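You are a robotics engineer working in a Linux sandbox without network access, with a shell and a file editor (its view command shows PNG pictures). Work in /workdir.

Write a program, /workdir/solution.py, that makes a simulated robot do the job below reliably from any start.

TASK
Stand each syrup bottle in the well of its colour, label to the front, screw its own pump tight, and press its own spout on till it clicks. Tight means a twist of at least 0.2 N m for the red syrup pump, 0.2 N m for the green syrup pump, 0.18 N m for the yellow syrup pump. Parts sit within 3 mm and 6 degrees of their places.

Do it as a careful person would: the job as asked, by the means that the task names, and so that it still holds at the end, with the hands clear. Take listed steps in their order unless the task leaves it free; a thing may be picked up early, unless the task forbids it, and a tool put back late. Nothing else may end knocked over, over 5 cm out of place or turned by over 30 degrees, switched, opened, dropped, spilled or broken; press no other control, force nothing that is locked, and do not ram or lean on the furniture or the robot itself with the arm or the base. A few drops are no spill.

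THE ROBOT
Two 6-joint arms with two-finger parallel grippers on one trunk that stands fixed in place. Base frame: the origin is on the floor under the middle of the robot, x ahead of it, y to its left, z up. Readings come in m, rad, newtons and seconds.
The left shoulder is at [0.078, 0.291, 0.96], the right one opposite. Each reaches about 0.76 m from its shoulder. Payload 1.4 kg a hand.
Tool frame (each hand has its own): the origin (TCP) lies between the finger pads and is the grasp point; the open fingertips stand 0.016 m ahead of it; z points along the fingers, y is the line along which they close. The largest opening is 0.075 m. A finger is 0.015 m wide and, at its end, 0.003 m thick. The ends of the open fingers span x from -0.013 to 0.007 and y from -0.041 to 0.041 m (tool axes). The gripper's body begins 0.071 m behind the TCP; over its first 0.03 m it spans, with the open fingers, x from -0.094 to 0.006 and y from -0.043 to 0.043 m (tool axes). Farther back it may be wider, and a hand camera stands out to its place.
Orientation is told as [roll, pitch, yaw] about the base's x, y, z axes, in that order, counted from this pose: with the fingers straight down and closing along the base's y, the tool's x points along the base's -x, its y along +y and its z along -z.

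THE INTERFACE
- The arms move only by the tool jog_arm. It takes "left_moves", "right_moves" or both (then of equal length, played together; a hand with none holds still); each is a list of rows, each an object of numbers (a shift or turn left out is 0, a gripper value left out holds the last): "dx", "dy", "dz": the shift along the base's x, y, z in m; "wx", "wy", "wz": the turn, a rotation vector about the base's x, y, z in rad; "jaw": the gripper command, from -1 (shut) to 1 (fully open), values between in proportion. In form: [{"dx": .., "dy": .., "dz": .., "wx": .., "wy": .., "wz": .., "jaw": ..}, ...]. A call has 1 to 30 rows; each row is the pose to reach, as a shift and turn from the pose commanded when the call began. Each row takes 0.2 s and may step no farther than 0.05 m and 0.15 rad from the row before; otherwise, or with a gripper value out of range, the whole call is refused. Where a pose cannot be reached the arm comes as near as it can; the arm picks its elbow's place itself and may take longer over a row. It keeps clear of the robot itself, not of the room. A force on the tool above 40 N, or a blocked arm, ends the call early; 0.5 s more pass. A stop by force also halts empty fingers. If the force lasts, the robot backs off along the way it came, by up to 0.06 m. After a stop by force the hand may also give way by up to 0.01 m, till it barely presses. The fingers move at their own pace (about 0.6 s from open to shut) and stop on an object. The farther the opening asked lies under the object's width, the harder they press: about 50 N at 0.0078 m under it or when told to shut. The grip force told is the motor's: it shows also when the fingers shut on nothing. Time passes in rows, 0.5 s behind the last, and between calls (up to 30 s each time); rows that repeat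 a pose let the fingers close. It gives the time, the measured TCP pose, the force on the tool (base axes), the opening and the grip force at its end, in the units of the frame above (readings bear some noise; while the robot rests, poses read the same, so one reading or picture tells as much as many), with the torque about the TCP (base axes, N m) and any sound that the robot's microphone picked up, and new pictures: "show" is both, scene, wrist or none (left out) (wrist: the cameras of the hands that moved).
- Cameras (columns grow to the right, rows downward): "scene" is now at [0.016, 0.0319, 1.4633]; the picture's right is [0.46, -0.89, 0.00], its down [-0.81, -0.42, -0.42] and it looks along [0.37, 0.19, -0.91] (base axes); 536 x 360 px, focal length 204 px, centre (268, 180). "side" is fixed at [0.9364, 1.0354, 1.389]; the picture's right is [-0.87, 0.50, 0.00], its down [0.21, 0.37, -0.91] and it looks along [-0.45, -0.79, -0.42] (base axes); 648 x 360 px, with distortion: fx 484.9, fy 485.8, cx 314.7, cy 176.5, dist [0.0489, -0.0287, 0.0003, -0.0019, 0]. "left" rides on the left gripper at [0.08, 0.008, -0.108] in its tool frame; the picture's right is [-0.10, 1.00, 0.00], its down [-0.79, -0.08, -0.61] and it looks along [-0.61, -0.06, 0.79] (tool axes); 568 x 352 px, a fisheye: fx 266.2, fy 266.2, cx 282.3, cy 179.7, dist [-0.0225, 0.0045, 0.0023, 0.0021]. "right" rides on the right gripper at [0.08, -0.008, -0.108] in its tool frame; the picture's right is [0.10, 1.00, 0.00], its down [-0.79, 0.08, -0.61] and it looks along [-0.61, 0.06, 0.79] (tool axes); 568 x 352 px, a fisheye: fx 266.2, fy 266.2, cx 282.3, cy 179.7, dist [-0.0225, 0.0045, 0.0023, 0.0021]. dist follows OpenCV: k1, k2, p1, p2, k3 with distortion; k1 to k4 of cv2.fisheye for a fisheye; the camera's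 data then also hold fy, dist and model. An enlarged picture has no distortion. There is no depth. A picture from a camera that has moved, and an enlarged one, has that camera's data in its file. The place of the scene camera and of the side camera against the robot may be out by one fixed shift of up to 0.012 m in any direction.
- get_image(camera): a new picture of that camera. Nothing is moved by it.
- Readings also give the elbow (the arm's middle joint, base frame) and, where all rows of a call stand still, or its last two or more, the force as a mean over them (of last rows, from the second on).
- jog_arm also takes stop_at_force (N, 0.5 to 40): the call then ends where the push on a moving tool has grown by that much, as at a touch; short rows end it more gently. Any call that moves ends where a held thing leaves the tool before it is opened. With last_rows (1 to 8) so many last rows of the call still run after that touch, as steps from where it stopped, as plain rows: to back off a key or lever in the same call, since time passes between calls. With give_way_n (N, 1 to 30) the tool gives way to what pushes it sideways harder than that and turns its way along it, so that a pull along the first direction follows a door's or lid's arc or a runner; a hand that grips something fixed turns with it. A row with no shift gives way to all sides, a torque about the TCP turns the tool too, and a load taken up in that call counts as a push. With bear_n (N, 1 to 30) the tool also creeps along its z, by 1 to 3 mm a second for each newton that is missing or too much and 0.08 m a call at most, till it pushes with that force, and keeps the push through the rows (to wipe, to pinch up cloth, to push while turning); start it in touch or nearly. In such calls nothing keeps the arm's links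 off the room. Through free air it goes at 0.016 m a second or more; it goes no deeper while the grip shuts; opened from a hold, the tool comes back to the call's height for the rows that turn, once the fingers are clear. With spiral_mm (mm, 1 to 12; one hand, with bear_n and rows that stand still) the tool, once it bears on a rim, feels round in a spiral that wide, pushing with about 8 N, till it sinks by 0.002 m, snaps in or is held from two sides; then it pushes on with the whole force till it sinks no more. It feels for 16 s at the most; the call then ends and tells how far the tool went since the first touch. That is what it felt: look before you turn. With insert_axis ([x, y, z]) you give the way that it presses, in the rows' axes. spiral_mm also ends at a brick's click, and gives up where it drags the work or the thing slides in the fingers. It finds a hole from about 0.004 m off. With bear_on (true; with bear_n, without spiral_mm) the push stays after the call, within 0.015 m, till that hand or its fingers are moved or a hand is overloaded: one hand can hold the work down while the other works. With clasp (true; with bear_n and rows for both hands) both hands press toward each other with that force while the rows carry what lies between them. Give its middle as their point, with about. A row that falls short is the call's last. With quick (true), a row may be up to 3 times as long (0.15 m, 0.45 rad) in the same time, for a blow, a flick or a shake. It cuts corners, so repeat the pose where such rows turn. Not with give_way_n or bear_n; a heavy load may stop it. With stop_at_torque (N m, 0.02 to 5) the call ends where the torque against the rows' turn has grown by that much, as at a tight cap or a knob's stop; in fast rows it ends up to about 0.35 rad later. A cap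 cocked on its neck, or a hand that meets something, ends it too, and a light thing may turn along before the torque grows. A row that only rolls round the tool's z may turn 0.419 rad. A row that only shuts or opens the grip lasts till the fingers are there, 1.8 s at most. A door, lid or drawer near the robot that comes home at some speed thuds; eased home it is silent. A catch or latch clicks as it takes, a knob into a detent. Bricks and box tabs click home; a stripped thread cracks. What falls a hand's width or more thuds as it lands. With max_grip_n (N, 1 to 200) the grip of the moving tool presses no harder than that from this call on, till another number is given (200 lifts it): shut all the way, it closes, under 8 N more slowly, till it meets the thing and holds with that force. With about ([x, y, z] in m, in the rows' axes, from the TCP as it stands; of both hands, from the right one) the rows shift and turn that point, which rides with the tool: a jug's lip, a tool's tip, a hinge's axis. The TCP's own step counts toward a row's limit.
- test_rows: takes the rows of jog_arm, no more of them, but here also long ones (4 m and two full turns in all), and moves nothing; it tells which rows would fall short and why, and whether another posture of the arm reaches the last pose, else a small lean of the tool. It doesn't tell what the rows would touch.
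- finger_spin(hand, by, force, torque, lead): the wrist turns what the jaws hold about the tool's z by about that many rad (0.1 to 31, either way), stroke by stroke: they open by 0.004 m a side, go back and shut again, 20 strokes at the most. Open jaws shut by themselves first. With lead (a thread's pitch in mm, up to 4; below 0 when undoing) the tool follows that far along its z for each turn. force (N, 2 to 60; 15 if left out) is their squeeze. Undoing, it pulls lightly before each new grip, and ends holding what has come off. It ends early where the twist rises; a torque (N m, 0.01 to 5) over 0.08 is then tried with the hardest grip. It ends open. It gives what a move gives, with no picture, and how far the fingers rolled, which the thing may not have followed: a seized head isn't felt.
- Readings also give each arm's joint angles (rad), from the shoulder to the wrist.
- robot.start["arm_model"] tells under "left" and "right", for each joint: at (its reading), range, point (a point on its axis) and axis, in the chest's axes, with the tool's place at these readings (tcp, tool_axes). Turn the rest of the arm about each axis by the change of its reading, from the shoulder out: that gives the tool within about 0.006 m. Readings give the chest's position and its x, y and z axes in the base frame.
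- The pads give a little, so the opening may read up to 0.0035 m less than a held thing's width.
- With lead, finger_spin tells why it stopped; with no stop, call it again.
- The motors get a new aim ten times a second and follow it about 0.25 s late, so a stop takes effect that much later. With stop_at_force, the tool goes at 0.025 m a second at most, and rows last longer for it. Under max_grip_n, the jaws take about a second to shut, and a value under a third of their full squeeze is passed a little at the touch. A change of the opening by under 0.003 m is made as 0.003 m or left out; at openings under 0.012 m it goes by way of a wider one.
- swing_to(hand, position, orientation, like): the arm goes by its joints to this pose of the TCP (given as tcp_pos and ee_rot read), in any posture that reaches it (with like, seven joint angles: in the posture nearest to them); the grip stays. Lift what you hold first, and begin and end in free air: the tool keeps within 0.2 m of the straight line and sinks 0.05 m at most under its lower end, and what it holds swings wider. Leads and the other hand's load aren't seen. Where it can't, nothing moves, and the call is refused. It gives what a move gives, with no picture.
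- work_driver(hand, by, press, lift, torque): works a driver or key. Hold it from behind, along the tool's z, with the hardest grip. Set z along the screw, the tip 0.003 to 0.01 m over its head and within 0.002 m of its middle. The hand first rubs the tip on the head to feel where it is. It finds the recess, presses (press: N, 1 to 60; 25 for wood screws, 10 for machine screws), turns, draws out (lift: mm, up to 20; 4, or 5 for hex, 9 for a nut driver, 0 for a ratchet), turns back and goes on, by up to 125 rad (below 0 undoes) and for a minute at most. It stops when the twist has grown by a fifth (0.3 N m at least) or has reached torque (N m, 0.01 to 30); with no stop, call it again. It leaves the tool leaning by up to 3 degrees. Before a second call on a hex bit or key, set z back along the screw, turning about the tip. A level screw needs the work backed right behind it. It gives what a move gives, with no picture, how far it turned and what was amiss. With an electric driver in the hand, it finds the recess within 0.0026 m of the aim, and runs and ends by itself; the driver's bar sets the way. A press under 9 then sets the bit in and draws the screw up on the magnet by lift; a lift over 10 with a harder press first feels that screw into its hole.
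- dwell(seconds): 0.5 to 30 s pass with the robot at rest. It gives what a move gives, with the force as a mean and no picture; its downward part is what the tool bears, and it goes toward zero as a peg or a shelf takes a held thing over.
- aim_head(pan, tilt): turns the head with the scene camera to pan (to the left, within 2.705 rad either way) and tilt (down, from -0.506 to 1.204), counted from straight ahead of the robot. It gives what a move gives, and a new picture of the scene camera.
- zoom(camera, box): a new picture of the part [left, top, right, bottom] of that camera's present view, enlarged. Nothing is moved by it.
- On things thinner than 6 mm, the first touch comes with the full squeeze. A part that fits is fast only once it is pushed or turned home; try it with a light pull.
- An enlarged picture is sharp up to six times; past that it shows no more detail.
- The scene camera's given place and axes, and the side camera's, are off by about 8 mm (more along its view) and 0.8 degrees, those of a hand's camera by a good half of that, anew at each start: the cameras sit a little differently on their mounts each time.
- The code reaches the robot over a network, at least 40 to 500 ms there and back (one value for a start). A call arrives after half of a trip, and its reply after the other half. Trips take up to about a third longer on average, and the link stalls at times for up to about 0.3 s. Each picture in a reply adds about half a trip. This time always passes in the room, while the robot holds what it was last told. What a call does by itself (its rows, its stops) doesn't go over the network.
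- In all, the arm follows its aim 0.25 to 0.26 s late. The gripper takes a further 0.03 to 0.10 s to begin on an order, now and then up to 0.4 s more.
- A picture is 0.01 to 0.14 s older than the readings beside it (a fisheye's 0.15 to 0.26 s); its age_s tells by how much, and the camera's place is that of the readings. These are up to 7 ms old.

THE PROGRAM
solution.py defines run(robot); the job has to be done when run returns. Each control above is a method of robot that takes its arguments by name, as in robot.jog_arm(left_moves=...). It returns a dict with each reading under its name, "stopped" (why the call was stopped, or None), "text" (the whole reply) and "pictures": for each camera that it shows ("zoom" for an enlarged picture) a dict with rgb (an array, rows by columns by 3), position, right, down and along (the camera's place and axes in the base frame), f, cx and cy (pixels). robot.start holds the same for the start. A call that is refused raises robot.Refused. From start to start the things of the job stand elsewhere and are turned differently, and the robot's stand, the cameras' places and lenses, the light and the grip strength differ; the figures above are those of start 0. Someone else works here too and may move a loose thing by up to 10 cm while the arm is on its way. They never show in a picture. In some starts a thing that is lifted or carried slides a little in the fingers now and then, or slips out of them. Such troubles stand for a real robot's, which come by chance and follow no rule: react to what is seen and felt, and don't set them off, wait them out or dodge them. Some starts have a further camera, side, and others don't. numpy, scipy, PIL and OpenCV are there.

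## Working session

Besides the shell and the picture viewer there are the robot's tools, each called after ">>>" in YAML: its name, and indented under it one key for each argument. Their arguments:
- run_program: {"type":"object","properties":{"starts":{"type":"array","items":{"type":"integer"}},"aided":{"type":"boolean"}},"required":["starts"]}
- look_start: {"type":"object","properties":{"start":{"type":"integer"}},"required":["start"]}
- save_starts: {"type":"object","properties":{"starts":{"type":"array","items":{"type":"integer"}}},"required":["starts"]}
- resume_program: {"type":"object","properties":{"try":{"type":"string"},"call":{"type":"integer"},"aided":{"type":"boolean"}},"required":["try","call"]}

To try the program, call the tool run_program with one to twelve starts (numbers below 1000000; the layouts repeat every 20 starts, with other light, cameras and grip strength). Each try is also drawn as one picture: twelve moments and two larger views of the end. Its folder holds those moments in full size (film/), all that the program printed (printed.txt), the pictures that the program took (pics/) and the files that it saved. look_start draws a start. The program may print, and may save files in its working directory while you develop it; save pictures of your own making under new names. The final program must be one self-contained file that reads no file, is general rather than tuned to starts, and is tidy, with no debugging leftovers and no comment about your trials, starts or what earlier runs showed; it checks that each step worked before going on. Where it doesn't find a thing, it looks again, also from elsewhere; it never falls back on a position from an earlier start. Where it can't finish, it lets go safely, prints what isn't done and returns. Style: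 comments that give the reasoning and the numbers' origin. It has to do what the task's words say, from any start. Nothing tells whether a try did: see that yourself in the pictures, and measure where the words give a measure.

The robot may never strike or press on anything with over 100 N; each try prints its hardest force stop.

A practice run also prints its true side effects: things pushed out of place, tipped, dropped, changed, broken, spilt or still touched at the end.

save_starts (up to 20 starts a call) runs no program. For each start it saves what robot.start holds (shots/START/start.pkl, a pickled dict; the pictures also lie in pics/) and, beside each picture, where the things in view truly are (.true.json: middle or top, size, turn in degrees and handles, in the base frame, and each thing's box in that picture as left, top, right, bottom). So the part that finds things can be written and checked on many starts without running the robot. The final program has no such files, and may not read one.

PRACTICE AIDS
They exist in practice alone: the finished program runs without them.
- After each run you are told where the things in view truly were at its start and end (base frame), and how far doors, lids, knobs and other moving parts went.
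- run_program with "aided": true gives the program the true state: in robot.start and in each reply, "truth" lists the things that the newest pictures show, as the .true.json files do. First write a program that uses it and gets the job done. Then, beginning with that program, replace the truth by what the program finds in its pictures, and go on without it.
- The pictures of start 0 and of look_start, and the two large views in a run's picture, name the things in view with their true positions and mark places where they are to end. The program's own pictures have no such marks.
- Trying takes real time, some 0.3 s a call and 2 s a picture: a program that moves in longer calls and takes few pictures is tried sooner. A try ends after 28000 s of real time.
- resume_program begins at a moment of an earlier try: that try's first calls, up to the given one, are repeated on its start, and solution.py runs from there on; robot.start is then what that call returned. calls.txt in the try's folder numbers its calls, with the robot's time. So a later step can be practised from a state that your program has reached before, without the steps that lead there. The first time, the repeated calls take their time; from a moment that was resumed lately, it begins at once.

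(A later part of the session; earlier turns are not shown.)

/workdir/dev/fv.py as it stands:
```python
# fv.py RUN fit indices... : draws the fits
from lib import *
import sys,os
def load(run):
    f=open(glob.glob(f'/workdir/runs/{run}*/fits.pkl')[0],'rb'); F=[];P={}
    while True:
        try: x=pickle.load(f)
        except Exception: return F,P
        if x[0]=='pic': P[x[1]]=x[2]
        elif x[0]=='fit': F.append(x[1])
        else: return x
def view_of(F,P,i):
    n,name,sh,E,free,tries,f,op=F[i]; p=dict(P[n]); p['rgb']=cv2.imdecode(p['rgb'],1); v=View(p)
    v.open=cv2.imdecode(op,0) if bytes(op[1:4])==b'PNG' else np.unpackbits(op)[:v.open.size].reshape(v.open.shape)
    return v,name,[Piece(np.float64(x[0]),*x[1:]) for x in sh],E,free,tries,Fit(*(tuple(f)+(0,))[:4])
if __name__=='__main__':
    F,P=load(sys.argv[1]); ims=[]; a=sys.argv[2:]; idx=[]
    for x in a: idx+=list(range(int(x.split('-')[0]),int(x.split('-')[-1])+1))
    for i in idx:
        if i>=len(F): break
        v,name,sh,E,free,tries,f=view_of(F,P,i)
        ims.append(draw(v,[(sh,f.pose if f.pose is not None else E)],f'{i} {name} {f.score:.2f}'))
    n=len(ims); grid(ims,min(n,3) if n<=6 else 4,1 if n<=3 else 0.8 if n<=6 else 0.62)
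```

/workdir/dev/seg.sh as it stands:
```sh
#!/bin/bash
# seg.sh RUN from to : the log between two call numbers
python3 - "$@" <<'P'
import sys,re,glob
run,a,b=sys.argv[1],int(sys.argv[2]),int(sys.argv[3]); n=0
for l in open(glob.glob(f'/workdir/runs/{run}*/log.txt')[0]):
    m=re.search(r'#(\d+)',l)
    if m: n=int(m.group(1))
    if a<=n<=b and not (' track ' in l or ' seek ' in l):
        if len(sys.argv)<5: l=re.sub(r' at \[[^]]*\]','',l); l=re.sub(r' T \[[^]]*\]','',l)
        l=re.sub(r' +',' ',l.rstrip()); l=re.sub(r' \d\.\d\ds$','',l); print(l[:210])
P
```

>>> run_program:
  starts: [118,114,101,108,115,117,103,105,107,104,109,119]

```text
start 118: the program ran to its end; ended at 1929 s after 933 calls; force stops 0; side effects: none; picture: runs/039_start118/film.png
truly, at the start (base frame, m): syrup stand middle [0.483, 0.059, 0.749], turned 148.0 degrees; red syrup bottle middle [0.495, 0.352, 0.794], turned -94.0 degrees; green syrup bottle middle [0.575, 0.267, 0.794], turned -94.0 degrees; yellow syrup bottle middle [0.405, 0.278, 0.794], turned -94.0 degrees; red syrup pump middle [0.581, -0.222, 0.807], turned -93.0 degrees; red pump spout middle [0.413, -0.129, 0.745], turned -93.0 degrees; green syrup pump middle [0.412, -0.213, 0.807], turned -93.0 degrees; green pump spout middle [0.498, -0.133, 0.745], turned -93.0 degrees; yellow syrup pump middle [0.497, -0.217, 0.807], turned -93.0 degrees; yellow pump spout middle [0.583, -0.138, 0.745], turned -93.0 degrees; syrup bottle tray middle [0.493, 0.312, 0.735], turned -94.0 degrees; syrup pump tray middle [0.499, -0.175, 0.781], turned -93.0 degrees
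truly, at the end (base frame, m): syrup stand middle [0.483, 0.06, 0.749], turned 148.0 degrees; red syrup bottle middle [0.555, 0.015, 0.799], turned 148.0 degrees; green syrup bottle middle [0.483, 0.059, 0.799], turned 148.0 degrees; yellow syrup bottle middle [0.411, 0.104, 0.799], turned 147.0 degrees; red syrup pump middle [0.555, 0.015, 0.818], turned -93.0 degrees; red pump spout middle [0.563, 0.027, 0.889], turned 147.0 degrees; green syrup pump middle [0.483, 0.059, 0.818], turned -47.0 degrees; green pump spout middle [0.492, 0.071, 0.889], turned 145.0 degrees; yellow syrup pump middle [0.411, 0.104, 0.818], turned -33.0 degrees; yellow pump spout middle [0.419, 0.116, 0.889], turned 147.0 degrees
the green spout is not where it was
the green spout is not where it was
the yellow spout is not where it was
the yellow spout is not where it was
All three bottles are done.

start 114: the program ran to its end; ended at 2586 s after 1173 calls; force stops 0; side effects: none; picture: runs/039_start114/film.png
truly, at the start (base frame, m): syrup stand middle [0.497, 0.172, 0.749], turned -100.0 degrees; red syrup bottle middle [0.475, 0.461, 0.794], turned -175.0 degrees; green syrup bottle middle [0.549, 0.389, 0.794], turned -86.0 degrees; yellow syrup bottle middle [0.379, 0.378, 0.794], turned -86.0 degrees; red syrup pump middle [0.584, -0.123, 0.807], turned -87.0 degrees; red pump spout middle [0.407, -0.048, 0.745], turned -87.0 degrees; green syrup pump middle [0.414, -0.132, 0.807], turned -87.0 degrees; green pump spout middle [0.499, -0.049, 0.745], turned 72.0 degrees; yellow syrup pump middle [0.499, -0.127, 0.807], turned -87.0 degrees; yellow pump spout middle [0.577, -0.039, 0.745], turned -87.0 degrees; syrup pump tray middle [0.497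, -0.085, 0.781], turned -87.0 degrees; syrup bottle tray middle [0.462, 0.424, 0.735], turned -86.0 degrees
truly, at the end (base frame, m): syrup stand middle [0.497, 0.172, 0.749], turned -100.0 degrees; red syrup bottle middle [0.511, 0.256, 0.799], turned -102.0 degrees; green syrup bottle middle [0.497, 0.172, 0.799], turned -100.0 degrees; yellow syrup bottle middle [0.483, 0.089, 0.799], turned -100.0 degrees; red syrup pump middle [0.511, 0.256, 0.818], turned -57.0 degrees; red pump spout middle [0.497, 0.259, 0.889], turned -100.0 degrees; green syrup pump middle [0.412, 0.441, 0.75], turned -175.0 degrees; green pump spout middle [0.5, -0.05, 0.745], turned 72.0 degrees; yellow syrup pump middle [0.483, 0.089, 0.818], turned -40.0 degrees; yellow pump spout middle [0.468, 0.092, 0.889], turned -101.0 degrees; syrup bottle tray middle [0.462, 0.424, 0.736], turned -86.0 degrees
no arm can take the red pump to its place
no arm can take the red pump to its place
the green pump has slipped out of the fingers
the green pump is not to be seen
the green pump is not to be seen
the green pump is not to be seen
the green pump is not to be seen
the green pump is not to be seen
the green pump is not to be seen
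the green pump is not to be seen
Not in place: the green pump, the green spout

start 101: the program ran to its end; ended at 1768 s after 894 calls; force stops 0; side effects: none; picture: runs/039_start101/film.png
truly, at the start (base frame, m): syrup stand middle [0.419, 0.119, 0.749], turned 162.0 degrees; red syrup bottle middle [0.431, 0.446, 0.794], turned -77.0 degrees; green syrup bottle middle [0.532, 0.387, 0.794], turned -77.0 degrees; yellow syrup bottle middle [0.366, 0.349, 0.794], turned -77.0 degrees; red syrup pump middle [0.518, -0.133, 0.807], turned -87.0 degrees; red pump spout middle [0.342, -0.058, 0.745], turned -87.0 degrees; green syrup pump middle [0.349, -0.141, 0.807], turned -87.0 degrees; green pump spout middle [0.427, -0.053, 0.745], turned -87.0 degrees; yellow syrup pump middle [0.433, -0.137, 0.807], turned -87.0 degrees; yellow pump spout middle [0.512, -0.049, 0.745], turned -87.0 degrees; syrup bottle tray middle [0.44, 0.407, 0.735], turned -77.0 degrees
truly, at the end (base frame, m): syrup stand middle [0.419, 0.119, 0.749], turned 162.0 degrees; red syrup bottle middle [0.5, 0.093, 0.799], turned 160.0 degrees; green syrup bottle middle [0.419, 0.119, 0.799], turned 160.0 degrees; yellow syrup bottle middle [0.338, 0.145, 0.799], turned 160.0 degrees; red syrup pump middle [0.5, 0.093, 0.818], turned -81.0 degrees; red pump spout middle [0.504, 0.107, 0.889], turned 162.0 degrees; green syrup pump middle [0.419, 0.119, 0.818], turned -49.0 degrees; green pump spout middle [0.424, 0.133, 0.889], turned 161.0 degrees; yellow syrup pump middle [0.338, 0.145, 0.818], turned -35.0 degrees; yellow pump spout middle [0.343, 0.159, 0.889], turned 163.0 degrees; syrup bottle tray middle [0.44, 0.407, 0.735], turned -77.0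 degrees
the yellow spout is not seen in the fingers
the yellow spout is not seen in the fingers
All three bottles are done.

start 108: the program ran to its end; ended at 1713 s after 916 calls; force stops 0; side effects: none; picture: runs/039_start108/film.png
truly, at the start (base frame, m): syrup stand middle [0.446, 0.067, 0.749], turned 26.0 degrees; red syrup bottle middle [0.495, 0.362, 0.794], turned -85.0 degrees; green syrup bottle middle [0.586, 0.29, 0.794], turned -85.0 degrees; yellow syrup bottle middle [0.417, 0.275, 0.794], turned -85.0 degrees; red syrup pump middle [0.567, -0.211, 0.807], turned -88.0 degrees; red pump spout middle [0.392, -0.133, 0.745], turned -88.0 degrees; green syrup pump middle [0.397, -0.217, 0.807], turned -88.0 degrees; green pump spout middle [0.477, -0.13, 0.745], turned -88.0 degrees; yellow syrup pump middle [0.482, -0.214, 0.807], turned -88.0 degrees; yellow pump spout middle [0.562, -0.127, 0.745], turned -88.0 degrees; syrup bottle tray middle [0.498, 0.322, 0.735], turned -85.0 degrees; syrup pump tray middle [0.481, -0.172, 0.781], turned -88.0 degrees
truly, at the end (base frame, m): syrup stand middle [0.446, 0.067, 0.749], turned 26.0 degrees; red syrup bottle middle [0.37, 0.03, 0.799], turned 25.0 degrees; green syrup bottle middle [0.446, 0.067, 0.799], turned 24.0 degrees; yellow syrup bottle middle [0.523, 0.104, 0.799], turned 26.0 degrees; red syrup pump middle [0.37, 0.03, 0.818], turned -50.0 degrees; red pump spout middle [0.376, 0.017, 0.889], turned 25.0 degrees; green syrup pump middle [0.446, 0.067, 0.818], turned -51.0 degrees; green pump spout middle [0.452, 0.054, 0.889], turned 27.0 degrees; yellow syrup pump middle [0.523, 0.104, 0.818], turned -109.0 degrees; yellow pump spout middle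 [0.529, 0.091, 0.889], turned 24.0 degrees; syrup bottle tray middle [0.498, 0.322, 0.736], turned -85.0 degrees
All three bottles are done.

start 115: the program ran to its end; ended at 1660 s after 863 calls; force stops 0; side effects: none; picture: runs/039_start115/film.png
truly, at the start (base frame, m): syrup stand middle [0.432, 0.065, 0.749], turned 29.0 degrees; red syrup bottle middle [0.475, 0.369, 0.794], turned -95.0 degrees; green syrup bottle middle [0.552, 0.282, 0.794], turned -95.0 degrees; yellow syrup bottle middle [0.383, 0.297, 0.794], turned -95.0 degrees; red syrup pump middle [0.588, -0.212, 0.807], turned -84.0 degrees; red pump spout middle [0.407, -0.146, 0.745], turned -84.0 degrees; green syrup pump middle [0.419, -0.229, 0.807], turned -84.0 degrees; green pump spout middle [0.492, -0.137, 0.745], turned -84.0 degrees; yellow syrup pump middle [0.503, -0.22, 0.807], turned -84.0 degrees; yellow pump spout middle [0.576, -0.128, 0.745], turned -84.0 degrees; syrup bottle tray middle [0.471, 0.329, 0.735], turned -95.0 degrees; syrup pump tray middle [0.499, -0.179, 0.781], turned -84.0 degrees
truly, at the end (base frame, m): syrup stand middle [0.433, 0.065, 0.749], turned 29.0 degrees; red syrup bottle middle [0.358, 0.024, 0.799], turned 27.0 degrees; green syrup bottle middle [0.432, 0.065, 0.799], turned 27.0 degrees; yellow syrup bottle middle [0.507, 0.106, 0.799], turned 27.0 degrees; red syrup pump middle [0.358, 0.024, 0.818], turned -48.0 degrees; red pump spout middle [0.365, 0.011, 0.889], turned 28.0 degrees; green syrup pump middle [0.432, 0.065, 0.818], turned -47.0 degrees; green pump spout middle [0.439, 0.052, 0.889], turned 28.0 degrees; yellow syrup pump middle [0.507, 0.106, 0.818], turned -61.0 degrees; yellow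 pump spout middle [0.515, 0.093, 0.889], turned 30.0 degrees; syrup bottle tray middle [0.471, 0.329, 0.736], turned -95.0 degrees
All three bottles are done.

start 117: the program ran to its end; ended at 1948 s after 1015 calls; force stops 0; side effects: none; picture: runs/039_start117/film.png
truly, at the start (base frame, m): syrup stand middle [0.435, 0.083, 0.749], turned 35.0 degrees; red syrup bottle middle [0.477, 0.369, 0.794], turned -93.0 degrees; green syrup bottle middle [0.558, 0.285, 0.794], turned -93.0 degrees; yellow syrup bottle middle [0.389, 0.293, 0.794], turned -93.0 degrees; red syrup pump middle [0.569, -0.188, 0.807], turned -75.0 degrees; red pump spout middle [0.38, -0.153, 0.745], turned -75.0 degrees; green syrup pump middle [0.405, -0.233, 0.807], turned -75.0 degrees; green pump spout middle [0.462, -0.13, 0.745], turned -75.0 degrees; yellow syrup pump middle [0.487, -0.211, 0.807], turned -75.0 degrees; yellow pump spout middle [0.544, -0.108, 0.745], turned -75.0 degrees; syrup pump tray middle [0.476, -0.17, 0.781], turned -75.0 degrees; syrup bottle tray middle [0.475, 0.329, 0.735], turned -93.0 degrees
truly, at the end (base frame, m): syrup stand middle [0.435, 0.084, 0.749], turned 35.0 degrees; red syrup bottle middle [0.365, 0.035, 0.799], turned 33.0 degrees; green syrup bottle middle [0.435, 0.084, 0.799], turned 34.0 degrees; yellow syrup bottle middle [0.505, 0.132, 0.799], turned 33.0 degrees; red syrup pump middle [0.365, 0.035, 0.818], turned -56.0 degrees; red pump spout middle [0.373, 0.023, 0.889], turned 35.0 degrees; green syrup pump middle [0.435, 0.084, 0.818], turned -56.0 degrees; green pump spout middle [0.443, 0.072, 0.889], turned 35.0 degrees; yellow syrup pump middle [0.505, 0.132, 0.818], turned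 -11.0 degrees; yellow pump spout middle [0.514, 0.12, 0.889], turned 36.0 degrees; syrup bottle tray middle [0.475, 0.329, 0.736], turned -93.0 degrees
All three bottles are done.

start 103: the program ran to its end; ended at 1700 s after 909 calls; force stops 0; side effects: none; picture: runs/039_start103/film.png
truly, at the start (base frame, m): syrup stand middle [0.48, 0.014, 0.749], turned -139.0 degrees; red syrup bottle middle [0.493, 0.319, 0.794], turned -87.0 degrees; green syrup bottle middle [0.582, 0.244, 0.794], turned -87.0 degrees; yellow syrup bottle middle [0.412, 0.235, 0.794], turned -87.0 degrees; red syrup pump middle [0.587, -0.269, 0.807], turned -94.0 degrees; red pump spout middle [0.42, -0.173, 0.745], turned -94.0 degrees; green syrup pump middle [0.417, -0.257, 0.807], turned -94.0 degrees; green pump spout middle [0.515, -0.196, 0.745], turned -77.0 degrees; yellow syrup pump middle [0.502, -0.263, 0.807], turned -94.0 degrees; yellow pump spout middle [0.59, -0.185, 0.745], turned -94.0 degrees; syrup pump tray middle [0.505, -0.221, 0.781], turned -94.0 degrees; syrup bottle tray middle [0.495, 0.279, 0.735], turned -87.0 degrees
truly, at the end (base frame, m): syrup stand middle [0.48, 0.014, 0.749], turned -139.0 degrees; red syrup bottle middle [0.544, 0.069, 0.799], turned -141.0 degrees; green syrup bottle middle [0.48, 0.014, 0.799], turned -141.0 degrees; yellow syrup bottle middle [0.416, -0.041, 0.799], turned -140.0 degrees; red syrup pump middle [0.544, 0.069, 0.818], turned -98.0 degrees; red pump spout middle [0.535, 0.08, 0.889], turned -139.0 degrees; green syrup pump middle [0.48, 0.014, 0.818], turned -52.0 degrees; green pump spout middle [0.47, 0.025, 0.889], turned -139.0 degrees; yellow syrup pump middle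 [0.416, -0.041, 0.818], turned -50.0 degrees; yellow pump spout middle [0.406, -0.03, 0.889], turned -139.0 degrees; syrup bottle tray middle [0.495, 0.279, 0.735], turned -87.0 degrees
the yellow bottle has slid to the fingertips, and is put back
All three bottles are done.

start 105: the program ran to its end; ended at 1914 s after 940 calls; force stops 0; side effects: none; picture: runs/039_start105/film.png
truly, at the start (base frame, m): syrup stand middle [0.504, 0.044, 0.749], turned -138.0 degrees; red syrup bottle middle [0.506, 0.338, 0.794], turned -93.0 degrees; green syrup bottle middle [0.587, 0.254, 0.794], turned -93.0 degrees; yellow syrup bottle middle [0.417, 0.262, 0.794], turned -93.0 degrees; red syrup pump middle [0.622, -0.225, 0.807], turned -89.0 degrees; red pump spout middle [0.448, -0.144, 0.745], turned -89.0 degrees; green syrup pump middle [0.452, -0.228, 0.807], turned -89.0 degrees; green pump spout middle [0.546, -0.147, 0.745], turned 170.0 degrees; yellow syrup pump middle [0.537, -0.226, 0.807], turned -89.0 degrees; yellow pump spout middle [0.618, -0.141, 0.745], turned -89.0 degrees; syrup pump tray middle [0.536, -0.184, 0.781], turned -89.0 degrees; syrup bottle tray middle [0.504, 0.298, 0.735], turned -93.0 degrees
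truly, at the end (base frame, m): syrup stand middle [0.503, 0.044, 0.749], turned -138.0 degrees; red syrup bottle middle [0.567, 0.101, 0.799], turned -139.0 degrees; green syrup bottle middle [0.504, 0.044, 0.799], turned -138.0 degrees; yellow syrup bottle middle [0.441, -0.012, 0.799], turned -138.0 degrees; red syrup pump middle [0.567, 0.101, 0.818], turned -62.0 degrees; red pump spout middle [0.347, 0.331, 0.74], turned -90.0 degrees; green syrup pump middle [0.504, 0.044, 0.818], turned -48.0 degrees; green pump spout middle [0.494, 0.055, 0.889], turned -138.0 degrees; yellow syrup pump middle [0.441, -0.012, 0.818], turned -49.0 degrees; yellow pump spout middle [0.431, -0.001, 0.889], turned -139.0 degrees; syrup bottle tray middle [0.505, 0.298, 0.736], turned -93.0 degrees
the green bottle has slid to the fingertips, and is put back
the green bottle has slid to the fingertips, and is put back
no arm can take the red pump to its place
no arm can take the red pump to its place
the red spout is not seen in the fingers
the red spout is not seen in the fingers
the red spout is not seen in the fingers
the red spout is not seen in the fingers
the red spout is not seen in the fingers
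the red spout is not seen in the fingers
the red spout is not seen in the fingers
the red spout is not seen in the fingers
the red spout is not seen in the fingers
the red spout is not seen in the fingers
the red spout is not seen in the fingers
Not in place: the red spout

start 107: the program ran to its end; ended at 1725 s after 850 calls; force stops 0; side effects: none; picture: runs/039_start107/film.png
truly, at the start (base frame, m): syrup stand middle [0.481, 0.117, 0.749], turned -67.0 degrees; red syrup bottle middle [0.479, 0.419, 0.794], turned -96.0 degrees; green syrup bottle middle [0.555, 0.331, 0.794], turned -96.0 degrees; yellow syrup bottle middle [0.386, 0.348, 0.794], turned -96.0 degrees; red syrup pump middle [0.577, -0.18, 0.807], turned -90.0 degrees; red pump spout middle [0.404, -0.097, 0.745], turned -90.0 degrees; green syrup pump middle [0.407, -0.181, 0.807], turned -90.0 degrees; green pump spout middle [0.494, -0.097, 0.745], turned 19.0 degrees; yellow syrup pump middle [0.492, -0.18, 0.807], turned -90.0 degrees; yellow pump spout middle [0.574, -0.096, 0.745], turned -90.0 degrees; syrup bottle tray middle [0.475, 0.379, 0.735], turned -96.0 degrees; syrup pump tray middle [0.492, -0.138, 0.781], turned -90.0 degrees
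truly, at the end (base frame, m): syrup stand middle [0.481, 0.117, 0.749], turned -67.0 degrees; red syrup bottle middle [0.447, 0.195, 0.799], turned -69.0 degrees; green syrup bottle middle [0.481, 0.117, 0.799], turned -69.0 degrees; yellow syrup bottle middle [0.515, 0.038, 0.799], turned -67.0 degrees; red syrup pump middle [0.447, 0.195, 0.818], turned -69.0 degrees; red pump spout middle [0.434, 0.189, 0.889], turned -67.0 degrees; green syrup pump middle [0.481, 0.117, 0.818], turned -39.0 degrees; green pump spout middle [0.468, 0.111, 0.889], turned -67.0 degrees; yellow syrup pump middle [0.515, 0.038, 0.818], turned -52.0 degrees; yellow pump spout middle [0.501, 0.032, 0.889], turned -66.0 degrees; syrup bottle tray middle [0.475, 0.379, 0.736], turned -96.0 degrees
All three bottles are done.

start 104: the program ran to its end; ended at 2026 s after 919 calls; force stops 0; side effects: none; picture: runs/039_start104/film.png
truly, at the start (base frame, m): syrup stand middle [0.518, 0.104, 0.749], turned -93.0 degrees; red syrup bottle middle [0.468, 0.394, 0.794], turned -86.0 degrees; green syrup bottle middle [0.558, 0.32, 0.794], turned -86.0 degrees; yellow syrup bottle middle [0.388, 0.308, 0.794], turned -86.0 degrees; red syrup pump middle [0.57, -0.177, 0.807], turned -90.0 degrees; red pump spout middle [0.397, -0.093, 0.745], turned -90.0 degrees; green syrup pump middle [0.4, -0.177, 0.807], turned -90.0 degrees; green pump spout middle [0.482, -0.093, 0.745], turned -90.0 degrees; yellow syrup pump middle [0.485, -0.177, 0.807], turned -90.0 degrees; yellow pump spout middle [0.567, -0.093, 0.745], turned -90.0 degrees; syrup pump tray middle [0.485, -0.135, 0.781], turned -90.0 degrees; syrup bottle tray middle [0.47, 0.354, 0.735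], turned -86.0 degrees
truly, at the end (base frame, m): syrup stand middle [0.518, 0.104, 0.749], turned -93.0 degrees; red syrup bottle middle [0.523, 0.189, 0.799], turned -94.0 degrees; green syrup bottle middle [0.519, 0.104, 0.799], turned -93.0 degrees; yellow syrup bottle middle [0.514, 0.02, 0.799], turned -93.0 degrees; red syrup pump middle [0.523, 0.189, 0.818], turned -64.0 degrees; red pump spout middle [0.509, 0.19, 0.889], turned -93.0 degrees; green syrup pump middle [0.519, 0.104, 0.818], turned -62.0 degrees; green pump spout middle [0.504, 0.104, 0.889], turned -93.0 degrees; yellow syrup pump middle [0.514, 0.02, 0.818], turned -62.0 degrees; yellow pump spout middle [0.499, 0.02, 0.889], turned -93.0 degrees; syrup bottle tray middle [0.47, 0.354, 0.736], turned -86.0 degrees
no arm can take the red pump to its place
no arm can take the red pump to its place
All three bottles are done.

start 109: the program ran to its end; ended at 1770 s after 845 calls; force stops 0; side effects: none; picture: runs/039_start109/film.png
truly, at the start (base frame, m): syrup stand middle [0.437, 0.11, 0.749], turned -131.0 degrees; red syrup bottle middle [0.475, 0.425, 0.794], turned -86.0 degrees; green syrup bottle middle [0.566, 0.352, 0.794], turned -86.0 degrees; yellow syrup bottle middle [0.396, 0.338, 0.794], turned -86.0 degrees; red syrup pump middle [0.57, -0.177, 0.807], turned -90.0 degrees; red pump spout middle [0.397, -0.093, 0.745], turned -90.0 degrees; green syrup pump middle [0.4, -0.177, 0.807], turned -90.0 degrees; green pump spout middle [0.476, -0.095, 0.745], turned -128.0 degrees; yellow syrup pump middle [0.485, -0.177, 0.807], turned -90.0 degrees; yellow pump spout middle [0.567, -0.093, 0.745], turned -90.0 degrees; syrup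 pump tray middle [0.485, -0.135, 0.781], turned -90.0 degrees; syrup bottle tray middle [0.478, 0.385, 0.735], turned -86.0 degrees
truly, at the end (base frame, m): syrup stand middle [0.438, 0.11, 0.749], turned -131.0 degrees; red syrup bottle middle [0.493, 0.174, 0.799], turned -133.0 degrees; green syrup bottle middle [0.438, 0.11, 0.799], turned -131.0 degrees; yellow syrup bottle middle [0.382, 0.045, 0.799], turned -131.0 degrees; red syrup pump middle [0.493, 0.174, 0.818], turned -116.0 degrees; red pump spout middle [0.482, 0.184, 0.889], turned -131.0 degrees; green syrup pump middle [0.438, 0.11, 0.818], turned -42.0 degrees; green pump spout middle [0.427, 0.12, 0.889], turned -131.0 degrees; yellow syrup pump middle [0.382, 0.045, 0.818], turned -41.0 degrees; yellow pump spout middle [0.371, 0.054, 0.889], turned -129.0 degrees; syrup bottle tray middle [0.478, 0.385, 0.736], turned -86.0 degrees
no arm can take the red pump to its place
no arm can take the red pump to its place
All three bottles are done.

start 119: the program ran to its end; ended at 1749 s after 920 calls; force stops 0; side effects: none; picture: runs/039_start119/film.png
truly, at the start (base frame, m): syrup stand middle [0.521, 0.067, 0.749], turned -139.0 degrees; red syrup bottle middle [0.481, 0.357, 0.794], turned -99.0 degrees; green syrup bottle middle [0.553, 0.265, 0.794], turned -99.0 degrees; yellow syrup bottle middle [0.385, 0.291, 0.794], turned -99.0 degrees; red syrup pump middle [0.576, -0.239, 0.807], turned -92.0 degrees; red pump spout middle [0.407, -0.148, 0.745], turned -92.0 degrees; green syrup pump middle [0.406, -0.232, 0.807], turned -92.0 degrees; green pump spout middle [0.492, -0.152, 0.745], turned -92.0 degrees; yellow syrup pump middle [0.491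, -0.236, 0.807], turned -92.0 degrees; yellow pump spout middle [0.577, -0.155, 0.745], turned -92.0 degrees; syrup pump tray middle [0.493, -0.194, 0.781], turned -92.0 degrees; syrup bottle tray middle [0.475, 0.318, 0.735], turned -99.0 degrees
truly, at the end (base frame, m): syrup stand middle [0.521, 0.067, 0.749], turned -139.0 degrees; red syrup bottle middle [0.585, 0.123, 0.799], turned -140.0 degrees; green syrup bottle middle [0.522, 0.067, 0.799], turned -140.0 degrees; yellow syrup bottle middle [0.458, 0.011, 0.799], turned -139.0 degrees; red syrup pump middle [0.585, 0.123, 0.818], turned -79.0 degrees; red pump spout middle [0.575, 0.134, 0.889], turned -138.0 degrees; green syrup pump middle [0.522, 0.067, 0.818], turned -50.0 degrees; green pump spout middle [0.512, 0.078, 0.889], turned -139.0 degrees; yellow syrup pump middle [0.458, 0.011, 0.818], turned -49.0 degrees; yellow pump spout middle [0.448, 0.022, 0.889], turned -138.0 degrees; syrup bottle tray middle [0.475, 0.318, 0.736], turned -99.0 degrees
no arm can take the red pump to its place
no arm can take the red pump to its place
the rack is not where it was
All three bottles are done.
```

```bash
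cd /workdir; grep -E "STEP|SAID|SLID|MOVED" runs/039_start114/log.txt | cut -c1-150 | head -60; n=$(grep -n "slipped out" runs/039_start114/log.txt | cut -d: -f1); sed -n "$((n-45)),$((n+1))p" runs/039_start114/log.txt | sed -e 's/ T \[[^]]*\]//' | tr -s ' ' | cut -c1-190
```

```text
STEP take #31 the red bottle [484.01 450.29 734.  ] left az -86 tilt 10
STEP into_well #43 the red bottle to the stand [520.93 244.92 739.  ] left az -10 tilt 10
STEP take #67 the green bottle [558.67 379.09 734.  ] left az 3 tilt 20
STEP into_well #79 the green bottle to the stand [506.85 161.27 739.  ] left az -10 tilt 21
STEP take #103 the yellow bottle [387.84 368.27 734.  ] left az 3 tilt 30
STEP into_well #115 the yellow bottle to the stand [492.76  77.52 739.  ] left az -10 tilt 31
SAID no arm can take the red pump to its place
SAID no arm can take the red pump to its place
STEP take #146 the green pump [ 426.06 -146.03  833.  ] left az -42 tilt 35
STEP into_hole #168 the green pump to the green bottle [506.93 161.3  853.  ] left az -10 tilt 34
SAID the green pump has slipped out of the fingers
SAID the green pump is not to be seen
STEP take #246 the yellow pump [ 511.23 -142.07  833.  ] right az 3 tilt 40
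STEP into_hole #265 the yellow pump to the yellow bottle [492.93  77.46 853.  ] right az 50 tilt 39
STEP tighten #330 the yellow pump
STEP take #499 the red pump [ 596.76 -137.53  833.  ] right az 3 tilt 35
STEP into_hole #518 the red pump to the rack [ 427.02 -146.79  833.  ] right az 3 tilt 35
STEP take #578 the red pump [ 427.62 -146.71  833.  ] left az -42 tilt 35
STEP into_hole #597 the red pump to the red bottle [521.34 245.12 853.  ] left az -10 tilt 35
STEP tighten #662 the red pump
SAID the green pump is not to be seen
SAID the green pump is not to be seen
SAID the green pump is not to be seen
SAID the green pump is not to be seen
SAID the green pump is not to be seen
SAID the green pump is not to be seen
STEP take #1059 the red spout [431.99 -62.76 734.  ] left az -16 tilt 30
STEP onto_stem #1074 the red spout to the red pump [521.25 245.19 878.  ] left az -29 tilt 31
STEP press_home #1092 the red spout to the red pump [521.25 245.19 878.  ] left az -29 tilt 31
STEP take #1137 the yellow spout [605.33 -53.19 734.  ] left az -16 tilt 41
SLID #1150 the yellow spout [-0.07  2.05 -3.32] [-0.19 -3.17  1.3 ]
STEP onto_stem #1150 the yellow spout to the yellow pump [492.47  77.63 878.  ] left az -31 tilt 37
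STEP press_home #1166 the yellow spout to the yellow pump [492.47  77.63 878.  ] left az -31 tilt 41
SAID Not in place: the green pump, the green spout
 #137 t288 l n17 to [-225.22 414.92 102.41] [-4.25 16.6 49.03] at [213.8 507.4 997.2] w64.4 F [-1.0, -0.9, -1.2] 
 fit154 #140 track the stand f602 score 0.79 shown 1.00 m 0.80 d [-3.19 -1.38 5.12] [-0.19 -0.15 0.11] 1.15s
 fit155 #140 track the rack f574 score 0.99 shown 1.00 m 0.88 d [-4.77 2.12 6.26] [-0.73 -0.46 -0.01] 0.57s
 fit156 #140 track the red spout f574 score 0.76 shown 1.00 m 0.79 d [ 0.16 -0.05 -0.38] [ 0.01 0.09 -0.05] 0.21s
 fit157 #140 track the green spout f574 score 0.94 shown 1.00 m 0.90 d [-0.59 -0.07 -0.97] [-0. -0.05 -0.03] 0.25s
 fit158 #140 track the yellow spout f574 score 0.87 shown 1.00 m 0.78 d [ 0.06 -0.06 -0.07] [-0.03 -0.15 -0.13] 0.28s
SAID no arm can take the red pump to its place
 fit159 #143 track the stand f602 score 0.79 shown 1.00 m 0.80 d [-3.26 -1.36 5.2 ] [-0.22 -0.13 0. ] 1.10s
 fit160 #143 track the rack f574 score 0.98 shown 1.00 m 0.88 d [-4.81 2.14 6.32] [-0.75 -0.46 -0.01] 0.56s
 fit161 #143 track the red spout f574 score 0.79 shown 1.00 m 0.80 d [ 0.23 -0.02 -0.49] [0.01 0.09 0.05] 0.22s
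 fit162 #143 track the green spout f574 score 0.97 shown 1.00 m 0.91 d [-0.56 -0.09 -0.8 ] [-0.01 -0.03 0.01] 0.27s
 fit163 #143 track the yellow spout f574 score 0.84 shown 1.00 m 0.76 d [ 0.05 0.04 -0.08] [-0.04 -0.13 0.2 ] 0.30s
SAID no arm can take the red pump to its place
 fit164 #146 track the stand f602 score 0.79 shown 1.00 m 0.79 d [-3.19 -1.34 5.17] [-0.2 -0.13 0.02] 1.13s
 fit165 #146 track the rack f574 score 0.98 shown 1.00 m 0.88 d [-4.74 2.12 6.23] [-0.77 -0.47 0. ] 0.60s
 fit166 #146 track the red spout f574 score 0.79 shown 1.00 m 0.80 d [ 0.29 -0.08 -0.48] [0.01 0.09 0. ] 0.22s
 fit167 #146 track the green spout f574 score 0.97 shown 1.00 m 0.91 d [-0.61 -0.08 -1. ] [-0.01 -0.04 -0.01] 0.28s
 fit168 #146 track the yellow spout f574 score 0.82 shown 1.00 m 0.76 d [ 0. -0.02 -0.01] [-0.04 -0.13 0.06] 0.26s
STEP take #146 the green pump [ 426.06 -146.03 833. ] left az -42 tilt 35
 #147 t304 l n27 to [ 162.78 -605.58 -71.14] [ -2. -20.86 -81.78] at [371.8 -91. 927.3] w50.4 F [-0.5, 2.1, -1.1] 
 fit169 #148 first_look the rack f422 score 1.00 shown 0.98 m 0.87 d [-1.12 1.47 3.34] [-0.6 -0.64 0.04] 0.94s
 #149 t307 l n7 to [ 0.9 -2.24 0.98] [-0.46 -0.62 -0.3 ] at [375.6 -96.1 929.5] w50.4 F [0.3, 0.5, 0.4] 
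 fit170 #150 look the rack f511 score 1.00 shown 1.00 m 0.87 d [0.1 0.15 0.17] [ 0.07 0.01 -0.02] 0.63s
 fit171 #151 look the green pump f1392 score 0.87 shown 1.00 m 0.89 d [-0.23 0.21 0.33] [0.29 0.19 0. ] 0.22s
 #152 t310 l n6 to [ 18.14 -16.62 -36.96] [ 0.37 0.17 -0.01] at [ 393.4 -110.8 891.8] w50.4 F [-0.6, 1.5, 0.1] 
 fit172 #153 look the rack f432 score 0.99 shown 0.93 m 0.81 d [2.04 1.42 0.03] [-0.35 -0.23 0.26] 0.67s
 fit173 #154 look the green pump f1194 score 0.90 shown 1.00 m 0.90 d [-0.12 0.16 0.15] [0.31 0.16 0. ] 0.23s
 #155 t314 l n8 to [ 20.75 -17.22 -36.84] [-0.06 -0.35 0.54] {'stop_at_force': 12} at [ 414.2 -130.6 854.1] w50.4 F [-1.2, 1.5, -0.1] 
 fit174 #156 look the rack f391 score 0.93 shown 0.89 m 0.80 d [0.47 0.56 0.65] [-0.38 -0.21 0.05] 0.63s
 fit175 #157 look the green pump f916 score 0.82 shown 1.00 m 0.86 d [-0.21 -0.09 0.13] [ 0.19 -0.07 0. ] 0.23s
 #158 t317 l n5 to [0.58 1.76 0.73] [0. 0. 0.] at [ 415.3 -129.3 854.8] w50.4 F [0.0, -0.8, -0.1] 
 #159 t319 l n5 to [-0.66 0.85 0.49] [0. 0. 0.] at [ 414.2 -128. 852.5] w50.4 F [1.1, -1.2, -0.6] 
 #160 t320 l n6 to [ 0.11 -0.06 2.1 ] [0. 0. 0.] at [ 414.8 -128.4 853.3] w50.4 F [0.6, -2.7, 0.3] 
 #161 t322 l n5 to [-0.31 0.22 1.54] [0. 0. 0.] at [ 414.5 -128.9 854.9] w50.4 F [1.6, -1.7, -0.3] 
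 #162 t324 l n3 to [0. 0. 0.] [0. 0. 0.] {'max_grip_n': 45} at [ 413.2 -128.3 854.9] w32.6 F [1.8, -2.1, -0.2] 
 #163 t326 l n8 to [-1.14 -0.55 34.94] [-0.58 -0.43 -0.01] at [ 414.1 -131.3 890.7] w32.6 F [-0.4, -0.1, -0.7] 
 fit176 #164 check_ the green pump f400 score 1.00 shown 0.69 m 0.88 d [ 0.87 -1.02 1.4 ] [ 0.04 -0.31 0. ] 0.16s
 fit177 #164 look the rack f400 score 0.99 shown 0.98 m 0.83 d [-1.74 -1.92 1.68] [-0.09 -0.12 -0.13] 0.51s
 #165 t329 l n8 to [-5.98 3.32 38.91] [-2.37 -1.52 -0.15] at [ 410.5 -127.6 932.1] w32.6 F [0.9, -1.9, -0.5] 
 fit178 #166 check_ the green pump f411 score 1.00 shown 0.69 m 0.87 d [-0.32 0.31 0.13] [-0.09 0.1 -0. ] 0.16s
 fit179 #166 look the rack f411 score 1.00 shown 0.94 m 0.86 d [ 0.38 0.78 -0.13] [ 0.24 0.07 -0.02] 0.52s
 #167 t332 l n8 to [-2.99 4.88 38.81] [-0.88 -0.94 -0.02] at [ 407.1 -124.2 969.2] w32.6 F [0.1, -0.1, -2.1] 
 fit180 #168 check_ the green pump f479 score 0.96 shown 0.79 m 0.87 d [ 0.19 0.06 -0.08] [-0.07 -0.08 0. ] 0.19s
STEP into_hole #168 the green pump to the green bottle [506.93 161.3 853. ] left az -10 tilt 34
 #169 t338 l n18 to [ -9.96 311.93 -33.95] [ 3.01 3.99 32.61] at [394.1 191.9 938.1] w0.0 F [1.0, 0.0, 0.3] stopped in row 18 (left hand): the held thing left the tool; the commanded pose is
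SAID the green pump has slipped out of the fingers
 #170 t339 l n3 to [0. 0. 0.] [0. 0. 0.] at [393.9 191.7 938.1] w49.1 F [0.3, -0.7, 0.8] 
```

```bash
cd /workdir; ls runs/039_start114/film runs/039_start114/ | head -30; grep -E "STEP|SAID|SLID|MOVED" runs/039_start105/log.txt | cut -c1-150 | head -40; grep -E "check_ the red spout" runs/039_start105/log.txt | cut -c1-140
```

```text
runs/039_start114/:
calls.txt
film
film.png
fits.pkl
log.txt
pics
printed.txt
solution.py

runs/039_start114/film:
00_0s.png
01_72s.png
02_139s.png
03_233s.png
04_363s.png
05_567s.png
06_872s.png
07_1080s.png
08_1332s.png
09_1643s.png
10_2135s.png
11_2586s.png
STEP take #19 the red bottle [528.04 348.4  734.  ] left az -3 tilt 40
STEP into_well #30 the red bottle to the stand [582.94 104.74 739.  ] left az -49 tilt 40
STEP take #55 the green bottle [609.26 261.62 734.  ] left az -3 tilt 30
SLID #68 the green bottle [  0.86  -0.06 -15.88] [-0.82  0.39 -1.4 ]
STEP set_down #68 the green bottle to None [609.26 261.62 734.  ] left az -3 tilt 31
SAID the green bottle has slid to the fingertips, and is put back
STEP take #79 the green bottle [607.15 261.53 734.  ] left az -3 tilt 20
SLID #91 the green bottle [ -0.28  -0.07 -13.39] [-0.16 -1.49  0.04]
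STEP set_down #91 the green bottle to None [607.15 261.53 734.  ] left az -4 tilt 18
SAID the green bottle has slid to the fingertips, and is put back
STEP take #102 the yellow bottle [435.68 271.45 734.  ] left az -4 tilt 30
STEP into_well #114 the yellow bottle to the stand [455.01  -7.09 739.  ] left az -48 tilt 31
STEP take #139 the green bottle [606.62 261.   734.  ] left az -4 tilt 40
STEP into_well #151 the green bottle to the stand [519.06  48.75 739.  ] left az -48 tilt 40
SAID no arm can take the red pump to its place
SAID no arm can take the red pump to its place
STEP take #182 the green pump [ 462.01 -225.92  833.  ] right az 0 tilt 40
STEP into_hole #201 the green pump to the green bottle [519.04  48.78 853.  ] right az 41 tilt 39
STEP tighten #233 the green pump
STEP take #367 the yellow pump [ 547.64 -225.57  833.  ] right az 0 tilt 30
STEP into_hole #387 the yellow pump to the yellow bottle [455.02  -7.01 853.  ] right az 41 tilt 30
STEP tighten #419 the yellow pump
STEP take #561 the red pump [ 632.78 -225.04  833.  ] right az 31 tilt 50
STEP into_hole #579 the red pump to the red bottle [583.28 104.48 853.  ] right az 56 tilt 50
STEP tighten #609 the red pump
STEP take #743 the red spout [ 473.97 -140.53  734.  ] left az -0 tilt 41
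SLID #756 the red spout [-5.86  1.17  2.56] [ 0.48  0.85 -1.25]
STEP onto_stem #756 the red spout to the red pump [583.25 104.67 878.  ] left az -48 tilt 41
SLID #760 the red spout [-0.84  0.49  3.95] [ 0.2  -0.51  2.07]
SAID the red spout is not seen in the fingers
STEP onto_stem #766 the red spout to the red pump [583.25 104.67 878.  ] left az -50 tilt 40
SAID the red spout is not seen in the fingers
STEP set_down #768 the red spout to None [545. 300. 734.] left az 29 tilt 40
SAID the red spout is not seen in the fingers
STEP onto_stem #770 the red spout to the red pump [583.25 104.67 878.  ] left az -50 tilt 40
SLID #772 the red spout [-1.1   0.12 -3.3 ] [ 0.19  0.6  -0.77]
SLID #774 the red spout [-1.01 -0.31  7.45] [-0.02 -2.76  0.12]
SLID #778 the red spout [-0.59  0.59 -6.83] [ 0.2   0.06 -0.39]
SAID the red spout is not seen in the fingers
STEP set_down #782 the red spout to None [545. 300. 734.] left az 0 tilt 38
  fit492 #756 check_ the red spout f1024 score 0.39 shown 0.70 m 0.41 d [-5.19  0.24  2.05] [-0.17  0.06  1.08] 0.10s
  fit497 #758 check_ the red spout f426 score 0.46 shown 0.68 m 0.34 d [-0.42  0.38 -2.72] [-0.06 -1.02 -0.49] 0.09s
  fit503 #760 check_ the red spout f455 score 0.43 shown 0.66 m 0.33 d [-0.81  0.05  3.84] [ 0.2  -0.51  2.07] 0.10s
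  fit509 #761 check_ the red spout f612 score 0.50 shown 0.67 m 0.34 d [-0.82  0.26  0.18] [0.23 0.36 0.69] 0.09s
  fit515 #764 check_ the red spout f449 score 0.36 shown 0.70 m 0.29 d [ 3.44 -0.07 -1.75] [-0.17  0.14 -0.02] 0.10s
  fit521 #765 check_ the red spout f602 score 0.37 shown 0.71 m 0.31 d [ 3.97 -0.1  -2.02] [-0.19  0.13 -0.  ] 0.11s
  fit526 #768 check_ the red spout f431 score 0.32 shown 0.68 m 0.40 d [-0.26  0.37 -1.61] [ 0.27  2.81 -0.81] 0.11s
  fit531 #770 check_ the red spout f955 score 0.25 shown 0.69 m 0.24 d [-0.44  0.13  0.23] [-0.11  0.36 -0.41] 0.12s
  fit536 #772 check_ the red spout f391 score 0.45 shown 0.74 m 0.37 d [-1.13  0.29 -3.17] [ 0.19  0.6  -0.77] 0.09s
  fit542 #774 check_ the red spout f448 score 0.26 shown 0.67 m 0.33 d [ 2.38 -0.46  1.87] [-0.04  0.37 -0.4 ] 0.12s
  fit548 #775 check_ the red spout f611 score 0.32 shown 0.61 m 0.37 d [-0.45 -0.08  0.14] [ 0.02  0.21 -0.46] 0.11s
  fit554 #778 check_ the red spout f432 score 0.42 shown 0.74 m 0.32 d [-0.6   0.69 -6.82] [ 0.2   0.06 -0.39] 0.09s
  fit560 #779 check_ the red spout f644 score 0.40 shown 0.74 m 0.34 d [ 0.4  -0.05 -0.3 ] [0.21 0.04 0.21] 0.10s
  fit566 #781 check_ the red spout f441 score 0.38 shown 0.75 m 0.34 d [ 0.47  0.04 -0.17] [0.21 0.01 0.23] 0.10s
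  fit571 #784 check_ the red spout f892 score 0.27 shown 0.73 m 0.29 d [-0.57 -0.    0.17] [ 0.13  0.91 -0.06] 0.11s
  fit576 #786 check_ the red spout f441 score 0.36 shown 0.68 m 0.37 d [-0.37 -0.13  0.44] [ 0.06  0.01 -0.2 ] 0.10s
  fit581 #788 check_ the red spout f892 score 0.32 shown 0.73 m 0.31 d [ 0.48 -0.27 -0.27] [0.24 0.22 0.84] 0.11s
  fit586 #790 check_ the red spout f389 score 0.39 shown 0.70 m 0.41 d [-0.02 -0.3   0.2 ] [ 0.02 -0.47  0.33] 0.11s
  fit591 #792 check_ the red spout f892 score 0.32 shown 0.73 m 0.31 d [ 0.27 -0.14 -0.19] [0.19 0.47 0.1 ] 0.14s
  fit596 #794 check_ the red spout f892 score 0.32 shown 0.72 m 0.31 d [ 0.2  -0.12 -0.16] [ 0.17  0.47 -0.02] 0.13s
  fit601 #796 check_ the red spout f892 score 0.30 shown 0.73 m 0.29 d [ 0.19 -0.26 -0.14] [0.24 0.53 0.51] 0.12s
```

View /workdir/runs/039_start114/film.png

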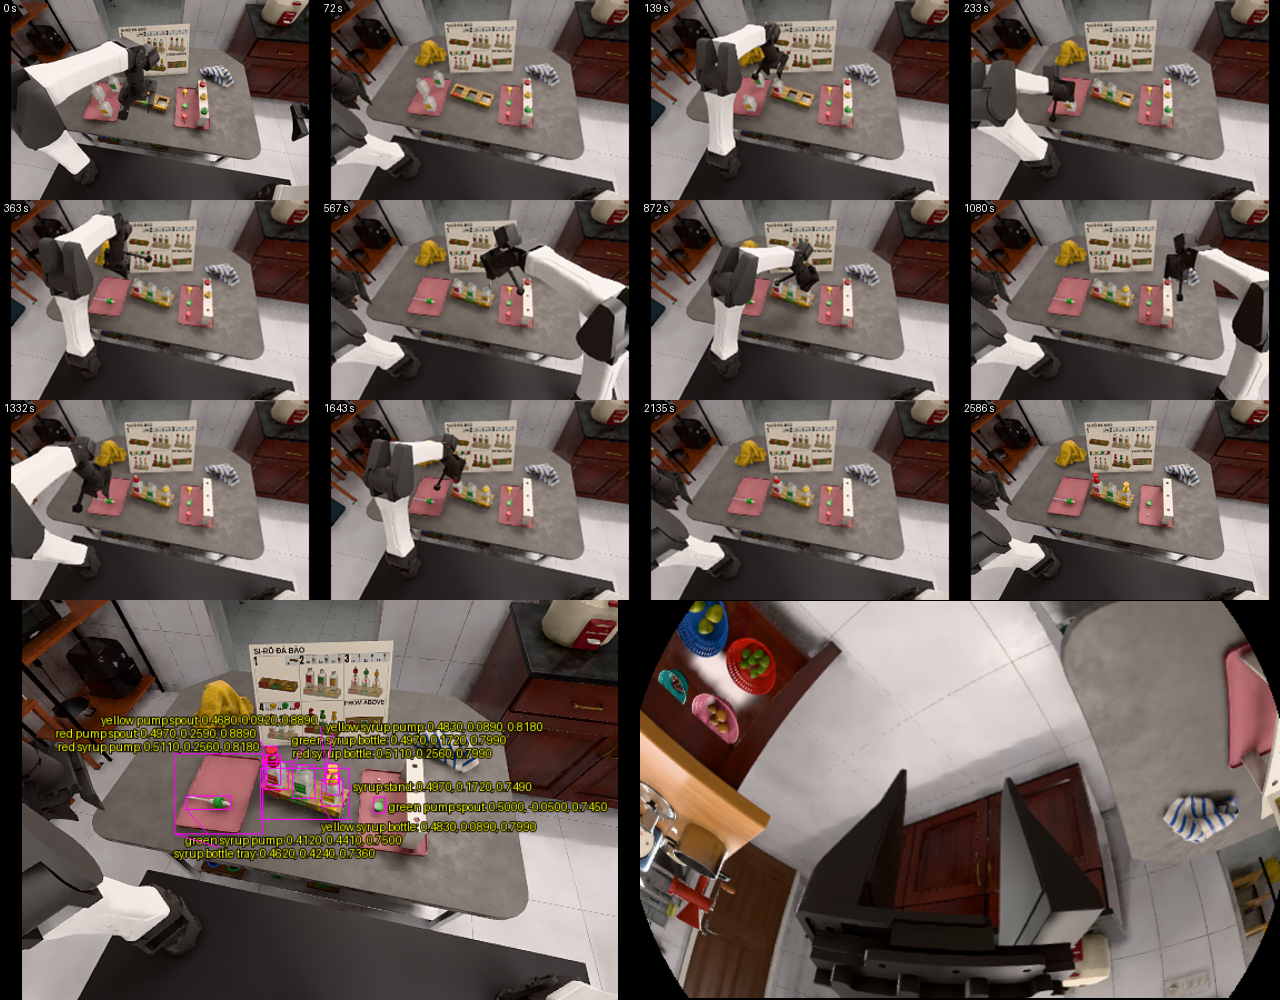

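```bash
cd /workdir/dev; dev=1; ./seg.sh 039_start105 743 757 x | grep -v check_load | cut -c1-170; python3 fv.py 039_start105 488 491 492 509 531 591
```

```text
STEP take #743 the red spout [ 473.97 -140.53 734. ] left az -0 tilt 41
 #744 t1511 l n30 to [ 190.89 -629.73 -174.61] [ -2.7 -26.72 -38.68] at [ 392.7 -130.8 822.7] w44.4 F [-0.3, 1.5, 0.1] T [0.0, 0.04, 0.04]
 fit488 #745 first_look the red spout f781 score 0.86 shown 1.00 m 0.89 d [10.37 -1.12 4.32] [-0.71 -1.19 0.84]
 #746 t1513 l n7 to [11.23 -2.13 5.29] [-0.25 -1.48 0.6 ] at [ 403.4 -135. 828. ] w44.4 F [-1.0, 1.3, 0.7] T [0.01, -0.01, 0.03]
 fit489 #747 look the red spout f1244 score 0.86 shown 1.00 m 0.90 d [-0.48 0.8 0.5 ] [0.13 0.01 0.06]
 #748 t1515 l n6 to [ 29.58 -4.31 -32.67] [ 0.38 -0.09 0.04] at [ 435.9 -136.3 795.4] w44.4 F [-1.1, 2.4, 0.6] T [0.0, -0.04, 0.02]
 fit490 #749 look the red spout f1047 score 0.79 shown 1.00 m 0.84 d [-0.46 -0.09 -0.18] [-0.03 0.24 -0.07]
 #750 t1519 l n8 to [ 26.94 -7.85 -33.88] [-0.24 0.63 -0.34] {'stop_at_force': 12} at [ 463.3 -146.3 762.7] w44.4 F [-0.5, 0.4, 0.2] T [-0.02, 0.01, 0.03]
 fit491 #751 look the red spout f902 score 0.72 shown 1.00 m 0.80 d [-0.56 0.27 0.21] [ 0.02 -0.08 0.04]
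 #752 t1521 l n5 to [-0.82 1.21 0.13] [0. 0. 0.] at [ 460.8 -143.5 759.5] w44.4 F [3.0, -1.3, 0.2] T [0.03, -0.02, 0.01]
 #753 t1522 l n5 to [ 0.52 -0.79 1.62] [0. 0. 0.] at [ 462.4 -145. 761.6] w44.4 F [-1.4, 0.2, 0.0] T [0.07, 0.01, 0.03]
 #754 t1524 l n3 to [0. 0. 0.] [0. 0. 0.] {'max_grip_n': 45} at [ 463.9 -146.1 764. ] w28.2 F [-0.2, -0.9, 0.8] T [0.02, -0.02, 0.05]
 #755 t1526 l n6 to [ 1.26 -0.63 24.88] [-0.32 -0.03 -0.15] at [ 465.8 -148.2 785.6] w28.2 F [0.4, -1.3, -0.8] T [-0.01, -0.04, 0.02]
 fit492 #756 check_ the red spout f1024 score 0.39 shown 0.70 m 0.41 d [-5.19 0.24 2.05] [-0.17 0.06 1.08]
SLID #756 the red spout [-5.86 1.17 2.56] [ 0.48 0.85 -1.25]
STEP onto_stem #756 the red spout to the red pump [583.25 104.67 878. ] left az -48 tilt 41
 #757 t1532 l n23 to [ 18.87 347.9 154.13] [ 7.81 -4.31 -47.85] at [480.5 200.8 942. ] w28.2 F [-1.8, 0.2, -0.5] T [0.03, -0.02, 0.0]
```

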